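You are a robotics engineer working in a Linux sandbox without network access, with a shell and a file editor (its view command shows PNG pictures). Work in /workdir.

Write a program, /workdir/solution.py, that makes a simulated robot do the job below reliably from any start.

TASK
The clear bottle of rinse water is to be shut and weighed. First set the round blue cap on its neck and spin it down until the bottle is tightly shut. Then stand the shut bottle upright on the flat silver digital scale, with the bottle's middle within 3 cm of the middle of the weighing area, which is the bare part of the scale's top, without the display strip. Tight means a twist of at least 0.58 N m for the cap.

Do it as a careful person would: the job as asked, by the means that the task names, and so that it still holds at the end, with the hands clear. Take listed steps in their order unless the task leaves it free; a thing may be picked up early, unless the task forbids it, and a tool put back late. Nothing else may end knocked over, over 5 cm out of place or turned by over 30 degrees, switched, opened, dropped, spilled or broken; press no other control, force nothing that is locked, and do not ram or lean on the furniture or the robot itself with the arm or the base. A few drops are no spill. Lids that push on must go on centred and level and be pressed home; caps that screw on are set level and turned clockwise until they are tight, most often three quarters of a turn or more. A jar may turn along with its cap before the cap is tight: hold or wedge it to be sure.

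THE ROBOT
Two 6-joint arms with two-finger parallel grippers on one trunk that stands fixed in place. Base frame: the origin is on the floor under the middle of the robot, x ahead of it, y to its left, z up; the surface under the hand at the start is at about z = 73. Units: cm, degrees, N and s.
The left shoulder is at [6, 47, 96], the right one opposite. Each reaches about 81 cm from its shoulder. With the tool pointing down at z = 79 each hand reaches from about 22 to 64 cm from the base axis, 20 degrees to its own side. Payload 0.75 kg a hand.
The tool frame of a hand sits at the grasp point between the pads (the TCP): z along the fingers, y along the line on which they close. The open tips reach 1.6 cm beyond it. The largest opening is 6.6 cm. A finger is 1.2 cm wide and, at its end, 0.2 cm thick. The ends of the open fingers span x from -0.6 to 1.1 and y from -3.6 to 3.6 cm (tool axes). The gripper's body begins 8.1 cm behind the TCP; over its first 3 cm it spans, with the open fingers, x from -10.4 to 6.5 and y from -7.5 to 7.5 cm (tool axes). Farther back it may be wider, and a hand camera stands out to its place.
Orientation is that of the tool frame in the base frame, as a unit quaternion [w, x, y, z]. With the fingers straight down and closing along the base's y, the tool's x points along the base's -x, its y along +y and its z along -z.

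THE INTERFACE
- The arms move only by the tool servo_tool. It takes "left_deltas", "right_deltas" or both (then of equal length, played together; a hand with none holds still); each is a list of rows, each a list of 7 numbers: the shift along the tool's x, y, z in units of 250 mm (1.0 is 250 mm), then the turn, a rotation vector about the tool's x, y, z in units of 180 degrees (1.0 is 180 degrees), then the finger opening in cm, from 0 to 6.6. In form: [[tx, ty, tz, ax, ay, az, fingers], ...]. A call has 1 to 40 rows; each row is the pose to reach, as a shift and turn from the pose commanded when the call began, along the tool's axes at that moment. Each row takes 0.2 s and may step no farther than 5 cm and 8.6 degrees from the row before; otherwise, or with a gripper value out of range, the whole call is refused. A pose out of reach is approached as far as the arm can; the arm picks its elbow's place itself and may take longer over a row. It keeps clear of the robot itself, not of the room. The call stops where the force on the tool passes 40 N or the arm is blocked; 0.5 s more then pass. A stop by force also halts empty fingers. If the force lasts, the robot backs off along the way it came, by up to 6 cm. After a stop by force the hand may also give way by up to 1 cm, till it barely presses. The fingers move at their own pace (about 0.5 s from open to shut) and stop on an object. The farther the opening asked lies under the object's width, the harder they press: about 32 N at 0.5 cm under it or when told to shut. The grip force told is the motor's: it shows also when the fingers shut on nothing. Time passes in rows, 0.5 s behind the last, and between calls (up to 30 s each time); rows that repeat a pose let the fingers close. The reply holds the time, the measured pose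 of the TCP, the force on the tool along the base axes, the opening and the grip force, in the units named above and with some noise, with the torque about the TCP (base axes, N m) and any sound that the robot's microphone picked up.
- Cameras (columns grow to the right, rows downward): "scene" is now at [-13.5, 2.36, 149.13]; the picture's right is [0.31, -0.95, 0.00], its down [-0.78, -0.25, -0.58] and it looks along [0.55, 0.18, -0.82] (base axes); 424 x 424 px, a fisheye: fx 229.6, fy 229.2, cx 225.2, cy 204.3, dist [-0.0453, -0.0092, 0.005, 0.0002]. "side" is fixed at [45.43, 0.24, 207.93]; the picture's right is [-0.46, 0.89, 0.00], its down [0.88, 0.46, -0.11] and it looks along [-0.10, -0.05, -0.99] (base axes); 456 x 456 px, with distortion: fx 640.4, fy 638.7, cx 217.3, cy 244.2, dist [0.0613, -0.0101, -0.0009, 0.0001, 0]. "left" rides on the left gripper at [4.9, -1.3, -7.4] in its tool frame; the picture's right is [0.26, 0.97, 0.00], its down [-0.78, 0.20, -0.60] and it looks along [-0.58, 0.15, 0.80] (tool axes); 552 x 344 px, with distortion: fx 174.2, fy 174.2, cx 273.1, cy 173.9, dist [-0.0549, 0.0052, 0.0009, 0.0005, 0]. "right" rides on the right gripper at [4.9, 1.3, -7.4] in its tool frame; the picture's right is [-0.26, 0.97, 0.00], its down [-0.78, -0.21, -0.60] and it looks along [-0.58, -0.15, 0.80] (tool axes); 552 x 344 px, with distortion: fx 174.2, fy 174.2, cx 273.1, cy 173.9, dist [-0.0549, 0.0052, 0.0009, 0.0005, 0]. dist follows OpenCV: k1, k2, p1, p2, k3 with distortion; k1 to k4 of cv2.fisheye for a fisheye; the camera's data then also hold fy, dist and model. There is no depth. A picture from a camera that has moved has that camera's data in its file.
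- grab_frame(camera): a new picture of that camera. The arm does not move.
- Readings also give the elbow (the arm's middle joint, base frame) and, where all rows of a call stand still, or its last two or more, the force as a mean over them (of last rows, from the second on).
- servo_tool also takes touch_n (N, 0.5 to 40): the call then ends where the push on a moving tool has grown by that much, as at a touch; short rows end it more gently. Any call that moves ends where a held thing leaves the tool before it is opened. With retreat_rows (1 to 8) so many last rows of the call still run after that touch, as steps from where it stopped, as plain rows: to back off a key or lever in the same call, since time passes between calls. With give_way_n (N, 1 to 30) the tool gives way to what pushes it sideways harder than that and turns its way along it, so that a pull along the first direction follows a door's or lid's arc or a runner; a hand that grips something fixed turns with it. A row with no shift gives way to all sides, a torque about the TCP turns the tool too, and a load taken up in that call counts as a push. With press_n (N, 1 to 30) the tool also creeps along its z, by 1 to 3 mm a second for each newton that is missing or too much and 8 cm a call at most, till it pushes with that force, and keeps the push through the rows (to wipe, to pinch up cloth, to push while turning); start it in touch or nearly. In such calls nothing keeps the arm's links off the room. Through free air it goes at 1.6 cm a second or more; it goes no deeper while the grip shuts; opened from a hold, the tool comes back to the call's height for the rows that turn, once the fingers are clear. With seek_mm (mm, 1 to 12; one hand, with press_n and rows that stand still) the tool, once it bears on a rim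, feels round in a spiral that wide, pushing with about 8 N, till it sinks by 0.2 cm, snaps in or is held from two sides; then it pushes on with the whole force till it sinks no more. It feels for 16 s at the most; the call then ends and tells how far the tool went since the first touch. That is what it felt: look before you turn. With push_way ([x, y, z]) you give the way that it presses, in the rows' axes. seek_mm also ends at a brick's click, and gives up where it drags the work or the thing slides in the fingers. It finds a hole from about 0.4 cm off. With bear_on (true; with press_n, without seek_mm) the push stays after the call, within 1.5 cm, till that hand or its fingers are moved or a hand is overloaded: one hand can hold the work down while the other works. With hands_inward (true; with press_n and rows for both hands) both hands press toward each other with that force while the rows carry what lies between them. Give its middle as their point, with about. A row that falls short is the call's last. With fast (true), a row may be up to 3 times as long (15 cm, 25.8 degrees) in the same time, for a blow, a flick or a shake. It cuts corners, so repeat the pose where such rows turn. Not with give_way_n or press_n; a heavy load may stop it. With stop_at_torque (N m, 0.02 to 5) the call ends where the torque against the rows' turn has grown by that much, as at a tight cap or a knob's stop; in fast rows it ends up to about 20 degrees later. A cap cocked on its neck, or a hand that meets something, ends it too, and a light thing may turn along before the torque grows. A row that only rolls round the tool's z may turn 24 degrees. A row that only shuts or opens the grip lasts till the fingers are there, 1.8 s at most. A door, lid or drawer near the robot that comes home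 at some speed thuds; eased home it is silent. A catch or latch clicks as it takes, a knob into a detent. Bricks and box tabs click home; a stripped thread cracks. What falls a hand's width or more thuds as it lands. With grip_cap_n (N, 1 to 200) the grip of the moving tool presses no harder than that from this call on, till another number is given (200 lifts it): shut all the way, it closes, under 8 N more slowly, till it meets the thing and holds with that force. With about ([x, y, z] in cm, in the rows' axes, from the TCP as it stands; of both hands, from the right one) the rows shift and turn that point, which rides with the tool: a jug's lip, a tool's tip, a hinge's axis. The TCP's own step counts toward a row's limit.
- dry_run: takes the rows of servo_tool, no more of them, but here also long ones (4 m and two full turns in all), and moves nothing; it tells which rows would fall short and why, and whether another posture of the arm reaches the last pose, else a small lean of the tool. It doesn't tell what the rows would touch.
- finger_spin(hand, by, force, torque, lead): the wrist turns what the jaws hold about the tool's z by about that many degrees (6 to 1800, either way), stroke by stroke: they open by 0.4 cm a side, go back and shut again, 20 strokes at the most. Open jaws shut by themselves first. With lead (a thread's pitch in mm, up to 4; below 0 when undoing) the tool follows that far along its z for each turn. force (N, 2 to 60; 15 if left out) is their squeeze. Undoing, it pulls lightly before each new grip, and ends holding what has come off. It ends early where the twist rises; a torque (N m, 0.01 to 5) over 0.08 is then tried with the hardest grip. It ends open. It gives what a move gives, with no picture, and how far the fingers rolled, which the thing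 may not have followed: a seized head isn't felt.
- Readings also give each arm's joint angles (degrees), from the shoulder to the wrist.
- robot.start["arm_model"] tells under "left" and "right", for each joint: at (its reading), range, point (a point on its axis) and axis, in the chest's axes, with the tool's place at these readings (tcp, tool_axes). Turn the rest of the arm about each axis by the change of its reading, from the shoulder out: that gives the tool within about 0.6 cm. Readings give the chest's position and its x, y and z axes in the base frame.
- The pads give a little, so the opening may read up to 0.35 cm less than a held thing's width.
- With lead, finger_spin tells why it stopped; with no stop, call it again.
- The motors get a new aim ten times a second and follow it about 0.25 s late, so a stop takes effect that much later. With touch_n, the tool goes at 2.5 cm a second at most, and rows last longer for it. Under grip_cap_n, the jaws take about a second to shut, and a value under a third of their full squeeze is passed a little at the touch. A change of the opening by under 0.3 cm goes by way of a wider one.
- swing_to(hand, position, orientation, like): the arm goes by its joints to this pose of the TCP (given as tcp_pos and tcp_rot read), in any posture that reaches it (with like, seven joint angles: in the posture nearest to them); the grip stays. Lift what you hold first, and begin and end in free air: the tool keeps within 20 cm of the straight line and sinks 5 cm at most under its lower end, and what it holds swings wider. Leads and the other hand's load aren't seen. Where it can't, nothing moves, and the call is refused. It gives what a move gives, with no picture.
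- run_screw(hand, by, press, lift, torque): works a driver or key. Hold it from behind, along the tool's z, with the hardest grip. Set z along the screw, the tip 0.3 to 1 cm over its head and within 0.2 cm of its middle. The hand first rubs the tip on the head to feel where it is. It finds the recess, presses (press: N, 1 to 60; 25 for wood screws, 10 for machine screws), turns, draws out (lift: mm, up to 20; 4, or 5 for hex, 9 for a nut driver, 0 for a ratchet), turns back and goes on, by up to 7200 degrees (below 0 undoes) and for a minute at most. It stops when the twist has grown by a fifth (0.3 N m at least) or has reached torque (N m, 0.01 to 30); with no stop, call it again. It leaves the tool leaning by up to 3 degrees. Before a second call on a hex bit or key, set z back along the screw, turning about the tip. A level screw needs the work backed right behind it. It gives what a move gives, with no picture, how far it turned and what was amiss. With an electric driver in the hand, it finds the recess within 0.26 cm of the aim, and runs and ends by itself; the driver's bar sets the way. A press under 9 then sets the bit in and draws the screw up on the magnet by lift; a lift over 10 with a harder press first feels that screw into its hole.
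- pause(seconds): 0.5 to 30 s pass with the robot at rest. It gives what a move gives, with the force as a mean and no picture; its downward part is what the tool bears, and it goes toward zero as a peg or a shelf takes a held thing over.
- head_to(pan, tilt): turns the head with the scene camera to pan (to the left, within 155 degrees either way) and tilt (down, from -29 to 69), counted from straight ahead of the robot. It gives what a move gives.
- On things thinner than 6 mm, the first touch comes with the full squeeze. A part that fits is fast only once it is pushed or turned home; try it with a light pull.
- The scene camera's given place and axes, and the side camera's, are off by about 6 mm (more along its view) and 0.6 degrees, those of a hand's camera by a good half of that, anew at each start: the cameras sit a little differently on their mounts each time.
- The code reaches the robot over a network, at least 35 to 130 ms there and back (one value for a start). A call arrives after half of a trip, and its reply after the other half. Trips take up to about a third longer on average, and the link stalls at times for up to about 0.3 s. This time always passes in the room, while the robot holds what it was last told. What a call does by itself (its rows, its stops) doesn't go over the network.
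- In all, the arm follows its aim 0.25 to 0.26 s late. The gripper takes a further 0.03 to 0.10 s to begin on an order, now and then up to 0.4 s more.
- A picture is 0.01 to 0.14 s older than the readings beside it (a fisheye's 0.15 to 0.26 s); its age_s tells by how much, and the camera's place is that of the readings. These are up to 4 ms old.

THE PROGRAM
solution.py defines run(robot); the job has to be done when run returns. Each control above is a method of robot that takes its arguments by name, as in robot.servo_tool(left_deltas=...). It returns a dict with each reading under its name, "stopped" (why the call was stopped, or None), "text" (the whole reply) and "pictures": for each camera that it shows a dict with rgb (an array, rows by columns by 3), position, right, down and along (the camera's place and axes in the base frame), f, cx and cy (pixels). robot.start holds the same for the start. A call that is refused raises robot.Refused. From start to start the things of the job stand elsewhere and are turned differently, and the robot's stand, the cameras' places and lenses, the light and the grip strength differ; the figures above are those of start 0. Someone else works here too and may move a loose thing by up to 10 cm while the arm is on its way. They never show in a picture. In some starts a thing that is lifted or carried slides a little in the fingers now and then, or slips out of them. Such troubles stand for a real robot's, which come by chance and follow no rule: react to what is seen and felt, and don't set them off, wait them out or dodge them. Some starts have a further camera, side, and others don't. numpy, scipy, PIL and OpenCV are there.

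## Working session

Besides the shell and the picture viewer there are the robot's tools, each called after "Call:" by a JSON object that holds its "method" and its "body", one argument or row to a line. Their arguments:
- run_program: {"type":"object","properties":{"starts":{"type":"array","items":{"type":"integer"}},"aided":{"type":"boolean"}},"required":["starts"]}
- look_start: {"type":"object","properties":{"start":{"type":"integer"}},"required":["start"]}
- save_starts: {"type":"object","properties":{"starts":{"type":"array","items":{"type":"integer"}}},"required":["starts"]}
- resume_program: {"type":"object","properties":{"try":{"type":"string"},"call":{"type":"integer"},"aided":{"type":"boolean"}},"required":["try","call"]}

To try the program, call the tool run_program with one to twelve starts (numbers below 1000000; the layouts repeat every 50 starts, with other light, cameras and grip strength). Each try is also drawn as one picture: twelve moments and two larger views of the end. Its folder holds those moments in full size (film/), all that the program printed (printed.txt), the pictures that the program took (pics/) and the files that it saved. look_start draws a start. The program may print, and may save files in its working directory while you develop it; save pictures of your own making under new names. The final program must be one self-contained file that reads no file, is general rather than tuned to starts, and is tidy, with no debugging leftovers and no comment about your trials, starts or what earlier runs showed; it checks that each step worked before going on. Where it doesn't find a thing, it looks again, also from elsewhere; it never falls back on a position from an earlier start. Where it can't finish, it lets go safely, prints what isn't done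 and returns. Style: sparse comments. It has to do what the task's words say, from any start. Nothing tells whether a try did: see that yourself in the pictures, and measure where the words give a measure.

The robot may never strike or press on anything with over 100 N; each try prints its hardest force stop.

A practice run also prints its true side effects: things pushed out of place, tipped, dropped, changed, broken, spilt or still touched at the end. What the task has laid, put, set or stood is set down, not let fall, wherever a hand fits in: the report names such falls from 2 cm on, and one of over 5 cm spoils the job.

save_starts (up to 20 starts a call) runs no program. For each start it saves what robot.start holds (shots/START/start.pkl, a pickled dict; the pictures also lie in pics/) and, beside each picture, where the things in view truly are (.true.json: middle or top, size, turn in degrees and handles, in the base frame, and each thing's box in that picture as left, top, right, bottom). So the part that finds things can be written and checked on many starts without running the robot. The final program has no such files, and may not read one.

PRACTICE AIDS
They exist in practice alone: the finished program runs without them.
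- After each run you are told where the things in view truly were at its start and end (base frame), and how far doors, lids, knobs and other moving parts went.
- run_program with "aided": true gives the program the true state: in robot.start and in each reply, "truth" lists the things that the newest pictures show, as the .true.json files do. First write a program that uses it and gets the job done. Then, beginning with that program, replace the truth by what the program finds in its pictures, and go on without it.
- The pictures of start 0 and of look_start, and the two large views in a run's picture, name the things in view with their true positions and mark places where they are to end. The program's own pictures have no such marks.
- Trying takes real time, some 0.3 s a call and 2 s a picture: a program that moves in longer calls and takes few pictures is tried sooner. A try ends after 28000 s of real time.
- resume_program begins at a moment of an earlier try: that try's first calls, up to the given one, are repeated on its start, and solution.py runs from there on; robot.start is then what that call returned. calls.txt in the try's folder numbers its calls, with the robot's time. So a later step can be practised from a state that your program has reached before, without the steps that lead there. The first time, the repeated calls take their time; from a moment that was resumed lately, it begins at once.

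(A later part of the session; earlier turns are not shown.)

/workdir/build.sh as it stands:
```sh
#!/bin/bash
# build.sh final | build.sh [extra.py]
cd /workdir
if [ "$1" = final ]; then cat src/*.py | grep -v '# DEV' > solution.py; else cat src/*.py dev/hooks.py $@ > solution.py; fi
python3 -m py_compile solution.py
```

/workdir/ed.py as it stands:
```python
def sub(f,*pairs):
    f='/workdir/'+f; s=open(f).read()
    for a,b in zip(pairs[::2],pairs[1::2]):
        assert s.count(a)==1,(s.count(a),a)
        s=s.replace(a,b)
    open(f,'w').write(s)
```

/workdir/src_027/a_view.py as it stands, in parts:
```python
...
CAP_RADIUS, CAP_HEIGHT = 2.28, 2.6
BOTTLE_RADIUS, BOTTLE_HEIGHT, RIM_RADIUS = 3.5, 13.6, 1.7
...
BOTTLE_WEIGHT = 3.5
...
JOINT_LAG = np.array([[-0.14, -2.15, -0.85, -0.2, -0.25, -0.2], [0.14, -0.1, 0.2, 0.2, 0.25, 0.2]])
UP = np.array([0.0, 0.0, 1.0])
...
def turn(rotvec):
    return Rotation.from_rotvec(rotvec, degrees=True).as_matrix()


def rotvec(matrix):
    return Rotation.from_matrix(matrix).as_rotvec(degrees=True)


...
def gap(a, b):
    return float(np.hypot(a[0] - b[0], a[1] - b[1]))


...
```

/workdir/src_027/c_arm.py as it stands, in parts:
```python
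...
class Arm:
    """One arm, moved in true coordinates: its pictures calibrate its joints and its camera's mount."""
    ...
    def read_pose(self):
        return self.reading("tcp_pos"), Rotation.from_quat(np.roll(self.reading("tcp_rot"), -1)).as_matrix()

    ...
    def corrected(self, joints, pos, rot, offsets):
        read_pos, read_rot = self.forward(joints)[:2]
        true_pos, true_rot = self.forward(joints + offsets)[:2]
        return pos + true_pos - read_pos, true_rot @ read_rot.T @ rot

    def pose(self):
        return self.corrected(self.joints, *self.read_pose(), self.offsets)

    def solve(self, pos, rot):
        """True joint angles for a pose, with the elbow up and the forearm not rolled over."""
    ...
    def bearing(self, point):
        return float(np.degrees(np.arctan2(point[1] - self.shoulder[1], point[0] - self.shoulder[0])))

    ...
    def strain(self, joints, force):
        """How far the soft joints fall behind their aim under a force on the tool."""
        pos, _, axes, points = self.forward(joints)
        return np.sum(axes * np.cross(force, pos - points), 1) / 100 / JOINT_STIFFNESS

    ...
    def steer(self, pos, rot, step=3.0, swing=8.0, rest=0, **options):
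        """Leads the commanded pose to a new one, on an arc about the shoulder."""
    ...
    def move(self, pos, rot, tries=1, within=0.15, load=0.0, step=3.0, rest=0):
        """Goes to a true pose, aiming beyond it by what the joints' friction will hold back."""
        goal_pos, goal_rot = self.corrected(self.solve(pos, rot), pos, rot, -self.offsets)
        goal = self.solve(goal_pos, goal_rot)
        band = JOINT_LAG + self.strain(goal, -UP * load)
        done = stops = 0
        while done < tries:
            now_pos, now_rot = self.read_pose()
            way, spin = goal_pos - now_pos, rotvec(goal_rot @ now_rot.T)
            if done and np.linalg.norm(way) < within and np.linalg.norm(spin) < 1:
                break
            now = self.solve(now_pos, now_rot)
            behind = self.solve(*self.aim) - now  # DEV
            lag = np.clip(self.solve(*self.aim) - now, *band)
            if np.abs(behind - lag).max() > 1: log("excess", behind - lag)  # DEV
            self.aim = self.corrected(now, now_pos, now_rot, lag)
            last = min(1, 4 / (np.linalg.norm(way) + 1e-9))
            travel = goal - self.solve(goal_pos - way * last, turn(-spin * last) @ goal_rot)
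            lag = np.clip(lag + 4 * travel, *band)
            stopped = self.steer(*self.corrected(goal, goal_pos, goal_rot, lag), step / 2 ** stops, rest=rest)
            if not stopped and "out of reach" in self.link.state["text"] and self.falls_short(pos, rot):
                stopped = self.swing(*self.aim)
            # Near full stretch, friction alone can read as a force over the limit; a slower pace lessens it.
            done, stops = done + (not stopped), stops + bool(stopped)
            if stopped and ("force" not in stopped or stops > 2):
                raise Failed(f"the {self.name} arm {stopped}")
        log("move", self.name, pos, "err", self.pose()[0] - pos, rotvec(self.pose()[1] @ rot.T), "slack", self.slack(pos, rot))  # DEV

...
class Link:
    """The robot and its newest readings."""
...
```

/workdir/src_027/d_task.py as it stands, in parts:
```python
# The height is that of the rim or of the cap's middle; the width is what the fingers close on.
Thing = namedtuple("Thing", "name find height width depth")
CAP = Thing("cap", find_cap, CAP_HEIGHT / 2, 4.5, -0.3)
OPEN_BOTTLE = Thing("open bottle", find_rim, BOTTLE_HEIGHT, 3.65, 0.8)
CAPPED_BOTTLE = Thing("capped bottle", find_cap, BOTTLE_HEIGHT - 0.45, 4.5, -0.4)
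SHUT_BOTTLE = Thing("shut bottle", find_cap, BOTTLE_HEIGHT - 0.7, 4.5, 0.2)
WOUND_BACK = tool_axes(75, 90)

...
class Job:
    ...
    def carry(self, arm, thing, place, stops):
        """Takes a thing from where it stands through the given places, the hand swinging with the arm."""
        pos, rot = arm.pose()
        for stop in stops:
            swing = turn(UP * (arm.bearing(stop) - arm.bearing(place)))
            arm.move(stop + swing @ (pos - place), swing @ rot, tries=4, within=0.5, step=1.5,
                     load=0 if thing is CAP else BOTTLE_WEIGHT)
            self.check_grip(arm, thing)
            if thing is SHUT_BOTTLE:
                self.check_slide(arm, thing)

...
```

```bash
cd /workdir; python3 - <<'E'
from ed import sub
sub('src/c_arm.py',
"""            last = min(1, 4 / (np.linalg.norm(way) + 1e-9))
""","""            last = 1 if load else min(1, 4 / (np.linalg.norm(way) + 1e-9))
""",
"""            lag = np.clip(lag + 4 * travel, *band)
""","""            lag = np.clip(lag + 4 * travel, *band)
            if load and gap(now_pos, goal_pos) > 1.5:
                # The friction is taken up first, or the load would sag as it sets off.
                self.steer(*self.corrected(now, now_pos, now_rot, lag))
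""")
sub('src/d_task.py',
'''Thing = namedtuple("Thing", "name find height width depth")
CAP = Thing("cap", find_cap, CAP_HEIGHT / 2, 4.5, -0.3)
OPEN_BOTTLE = Thing("open bottle", find_rim, BOTTLE_HEIGHT, 3.65, 0.8)
CAPPED_BOTTLE = Thing("capped bottle", find_cap, BOTTLE_HEIGHT - 0.45, 4.5, -0.4)
SHUT_BOTTLE = Thing("shut bottle", find_cap, BOTTLE_HEIGHT - 0.7, 4.5, 0.2)
''','''Thing = namedtuple("Thing", "name find height width depth weight")
CAP = Thing("cap", find_cap, CAP_HEIGHT / 2, 4.5, -0.3, 0.1)
OPEN_BOTTLE = Thing("open bottle", find_rim, BOTTLE_HEIGHT, 3.65, 0.8, BOTTLE_WEIGHT)
CAPPED_BOTTLE = Thing("capped bottle", find_cap, BOTTLE_HEIGHT - 0.45, 4.5, -0.4, BOTTLE_WEIGHT)
SHUT_BOTTLE = Thing("shut bottle", find_cap, BOTTLE_HEIGHT - 0.7, 4.5, 0.2, BOTTLE_WEIGHT)
''',
"""tries=4, within=0.5, step=1.5,
                     load=0 if thing is CAP else BOTTLE_WEIGHT)
""","""tries=4, within=0.5, step=1.5, load=thing.weight)
""")
E
cat > dev/e12.py <<'E'

_servo = Arm.servo
def split_servo(self, rows, **o):
    if not getattr(self, "splitting", False) or len(rows) < 6 or o:
        return _servo(self, rows, **o)
    p0, r0 = self.aim
    zs = [self.pose()[0][2]]
    self.splitting = False
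    for row in np.array(rows)[::-1][::2][::-1]:
        p, r = self.aim
        s = _servo(self, [[*((p0 + r0 @ row[:3] * 25 - p) @ r / 25 * t), *(rotvec(r.T @ r0 @ turn(row[3:6] * 180)) / 180 * t), row[6]] for t in (0.5, 1)])
        zs.append(self.pose()[0][2])
        if s: break
    self.splitting = True
    print("leg", self.name, np.round(np.array(zs) - zs[0], 1).tolist(), s or "")
    return s
Arm.servo = split_servo
_carry = Job.carry
def carry(self, arm, *a):
    arm.splitting = True
    try: _carry(self, arm, *a)
    finally: arm.splitting = False
Job.carry = carry
E
cat > dev/e13.py <<'E'

def run(robot):
    s = robot.start
    link = Link(robot); arm = link.arms["right"]; arm.grip = 0
    pos, rot = arm.read_pose()
    F = np.array(s["right_force"])
    now = arm.solve(pos, rot)
    lag = JOINT_LAG.mean(0) + arm.strain(now, F + UP * 3)
    arm.aim = arm.corrected(now, pos, rot, lag)
    goal = pos + [7.1, -15.8, 0]
    arm.splitting = True
    for k in range(2):
        r = robot.grab_frame(camera="scene")
        print(arm.read_pose()[0], [(t["name"], t.get("centre"), t.get("tilt")) for t in r["truth"] if t["name"] in ("lab bottle", "digital scale")])
        if not k: arm.move(goal, turn(UP * (arm.bearing(goal) - arm.bearing(pos))) @ rot, step=1.5, load=BOTTLE_WEIGHT)
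E
./build.sh dev/e12.py dev/e13.py
```

```text
(no output)
```

Call:
{"method": "resume_program", "body": {
  "try": "027_start43",
  "call": 135,
  "aided": true
}}

```text
start 43: the program ran to its end; ended at 224 s after 11 calls; force stops 0; side effects: water bottle/cap is still touched; picture: runs/031_start43/film.png
truly, at the start (base frame, cm): lab bottle middle [47.2, -0.8, 79.8], turned -28.0 degrees; digital scale pan top [47.1, -16.0, 74.8], turned -90.0 degrees; digital scale tare button middle [36.7, -21.5, 74.9], slid to -0.0 (shut 0.0, open 0.2); digital scale middle [45.3, -16.0, 73.9], turned -90.0 degrees; cap middle [39.0, 18.0, 74.3], turned -90.0 degrees; glass tube middle [62.8, -5.8, 78.8], turned -90.0 degrees; glass tube middle [62.8, 1.4, 78.8], turned -90.0 degrees; blue tube stand middle [62.8, -6.0, 75.5], turned -90.0 degrees; glass tube middle [75.5, -12.8, 95.5], turned -90.0 degrees; glass tube middle [75.5, -15.7, 95.5], turned -90.0 degrees; glass tube middle [75.5, -10.0, 95.5], turned -90.0 degrees; glass tube middle [75.5, -18.5, 95.5], turned -90.0 degrees; glass tube middle [75.5, -21.3, 95.5], turned -90.0 degrees; glass tube middle [75.3, 15.2, 101.0], turned -90.0 degrees; glass tube middle [75.3, -1.8, 101.0], turned -90.0 degrees; glass tube middle [75.3, 12.4, 101.0], turned -90.0 degrees
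truly, at the end (base frame, cm): lab bottle middle [46.1, -15.9, 82.6], turned -38.0 degrees; digital scale pan top [47.1, -16.0, 74.8], turned -90.0 degrees; cap middle [46.1, -15.9, 88.7], turned -126.0 degrees; digital scale middle [45.3, -16.0, 73.9], turned -90.0 degrees; digital scale tare button middle [36.7, -21.5, 74.9], slid to -0.0 (shut 0.0, open 0.2); glass tube middle [62.8, -5.8, 78.8], turned -90.0 degrees; blue tube stand middle [62.8, -6.0, 75.5], turned -90.0 degrees; glass tube middle [62.8, 1.4, 78.8], turned -90.0 degrees; reject pot middle [64.3, -30.0, 77.3], turned -90.0 degrees; glass tube middle [75.5, -12.8, 95.5], turned -90.0 degrees; glass tube middle [75.5, -21.3, 95.5], turned -90.0 degrees; glass tube middle [75.5, -10.0, 95.5], turned -90.0 degrees; glass tube middle [75.5, -24.2, 95.5], turned -90.0 degrees; glass tube middle [75.5, -27.0, 95.5], turned -90.0 degrees; glass tube middle [78.6, -10.0, 95.5], turned -90.0 degrees; glass tube middle [78.6, -24.2, 95.5], turned -90.0 degrees
truly, parts that move: digital scale tare button slides from 0 (shut) to 2 (open) mm: -0 at the start, -0 to -0 on the way, -0 at the end
[39.02 -0.5  89.24] [('lab bottle', [39.2, -0.3, 82.9], 0), ('digital scale', [45.3, -16.0, 73.9], 0)]
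leg right [0.0, -0.1, -0.6, -0.5, -0.5, -0.4, -0.2, -0.1, -0.1] 
[ 45.91 -16.05  89.14] [('lab bottle', [46.1, -15.9, 82.6], 1), ('digital scale', [45.3, -16.0, 73.9], 0)]
```

```bash
cd /workdir; ./build.sh dev/e12.py; python3 dev/t22.py 02 62 | tail -40
```

```text
62.1 r other 54 open 020_start8 p55 F29 [0.7 0.7 1.3 1.5 0.2 0.2]
63.5 r other 55 open 023_start655 p20 F25 [ 0.   1.2  2.   1.4 -0. ]
63.7 r other 57 open 021_start6 p50 F30 [0.1 0.5 1.3 1.5 0.3 0.1]
64.3 r other 60 open 022_start29 p20 F24 [0.6 1.1 1.4 0.3 0.1]
64.5 l other 67 open 025_start2225 p20 F26 [ 0.4  1.1  1.8  1.9  1.5 -0.1]
64.8 r other 51 shut 023_start554 p20 F25 [0.3 1.2 1.8 1.8 1.8 1.2]
64.8 l other 70 open 025_start858 p20 F27 [ 0.   1.2  1.9  1.9  1.3 -0.1]
64.9 r other 52 shut 020_start5 p20 F25 [0.6 1.1 1.8 1.9 1.2 2.8]
65.0 r other 72 open 022_start34 p45 F29 [0.3 1.5 1.4 0. ]
65.0 l other 70 open 025_start858 p20 F27 [0.4 1.2 3.1] now the measured one
65.2 r other 51 shut 022_start38 p20 F26 [0.2 1.3 1.7 3.7 3.7 3.6]
65.2 r other 51 shut 022_start34 p20 F27 [0.  0.8 1.7 1.9 1.7 1.3]
65.3 l other 70 open 025_start858 p20 F21 [0.  2.2 2.4] now the measured one
65.4 r other 51 shut 023_start150 p20 F26 [0.1 1.3 1.7 1.8 1.5 2.7]
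65.5 r other 51 shut 023_start453 p20 F23 [0.2 1.2 1.8 1.5 3.  3.3]
65.7 r other 51 shut 021_start10 p20 F33 [1.7 1.8 1.8 1.7 1.7 1.7] FSTOP
65.8 r other 50 shut 021_start17 p20 F26 [0.  0.6 1.2 1.7 1.8 1.6]
65.8 r other 52 shut 022_start23 p20 F26 [0.  0.8 1.4 3.1 3.3 1.8]
65.9 r other 51 shut 023_start655 p20 F28 [0.5 1.1 1.9 1.8 1.4 2.6]
66.0 r other 51 shut 023_start960 p20 F27 [0.4 1.  1.6 3.4 3.5 3.7]
66.0 r other 51 shut 025_start1572 p20 F29 [0.1 0.7 1.4 3.3 3.3 2.2]
66.1 r other 52 shut 023_start1164 p20 F26 [0.2 1.2 1.7 1.5 3.3 3.5]
66.1 r other 52 shut 024_start1677 p20 F27 [0.4 1.1 2.  2.1 1.5 2.2]
66.2 r other 52 open 024_start1885 p20 F25 [0.  1.3 1.8 1.8 1.7 0. ]
66.4 r other 51 shut 021_start14 p20 F24 [0.2 1.  1.7 1.8 1.6 2.7]
66.7 r other 64 open 022_start38 p20 F28 [0.  0.6 1.4 1.2 0.9 0. ]
66.8 r other 53 shut 024_start1572 p20 F31 [0.  0.8 1.8 1.8 1.8 1.6]
67.3 r other 65 open 022_start25 p20 F28 [0.  0.9 1.6 0.5 0.3]
68.5 r other 58 open 022_start24 p15 F28 [0.  0.7 1.2 1.8 1.9 1.7]
68.8 r other 65 open 023_start858 p15 F28 [0.  0.2 0.4 0.8 0.3 1.4] FSTOP
69.0 r other 65 open 020_start8 p15 F31 [ 0.   0.   0.2  0.4 -0.   2.4] FSTOP now the measured one
71.2 r other 61 open 024_start1572 p10 F37 [0.  0.1 0.1 0.2 0.  2.4] FSTOP now the measured one
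72.4 r other 55 open 024_start1885 p5 F38 [0.  0.  0.  0.  0.1 3.8] FSTOP now the measured one
```

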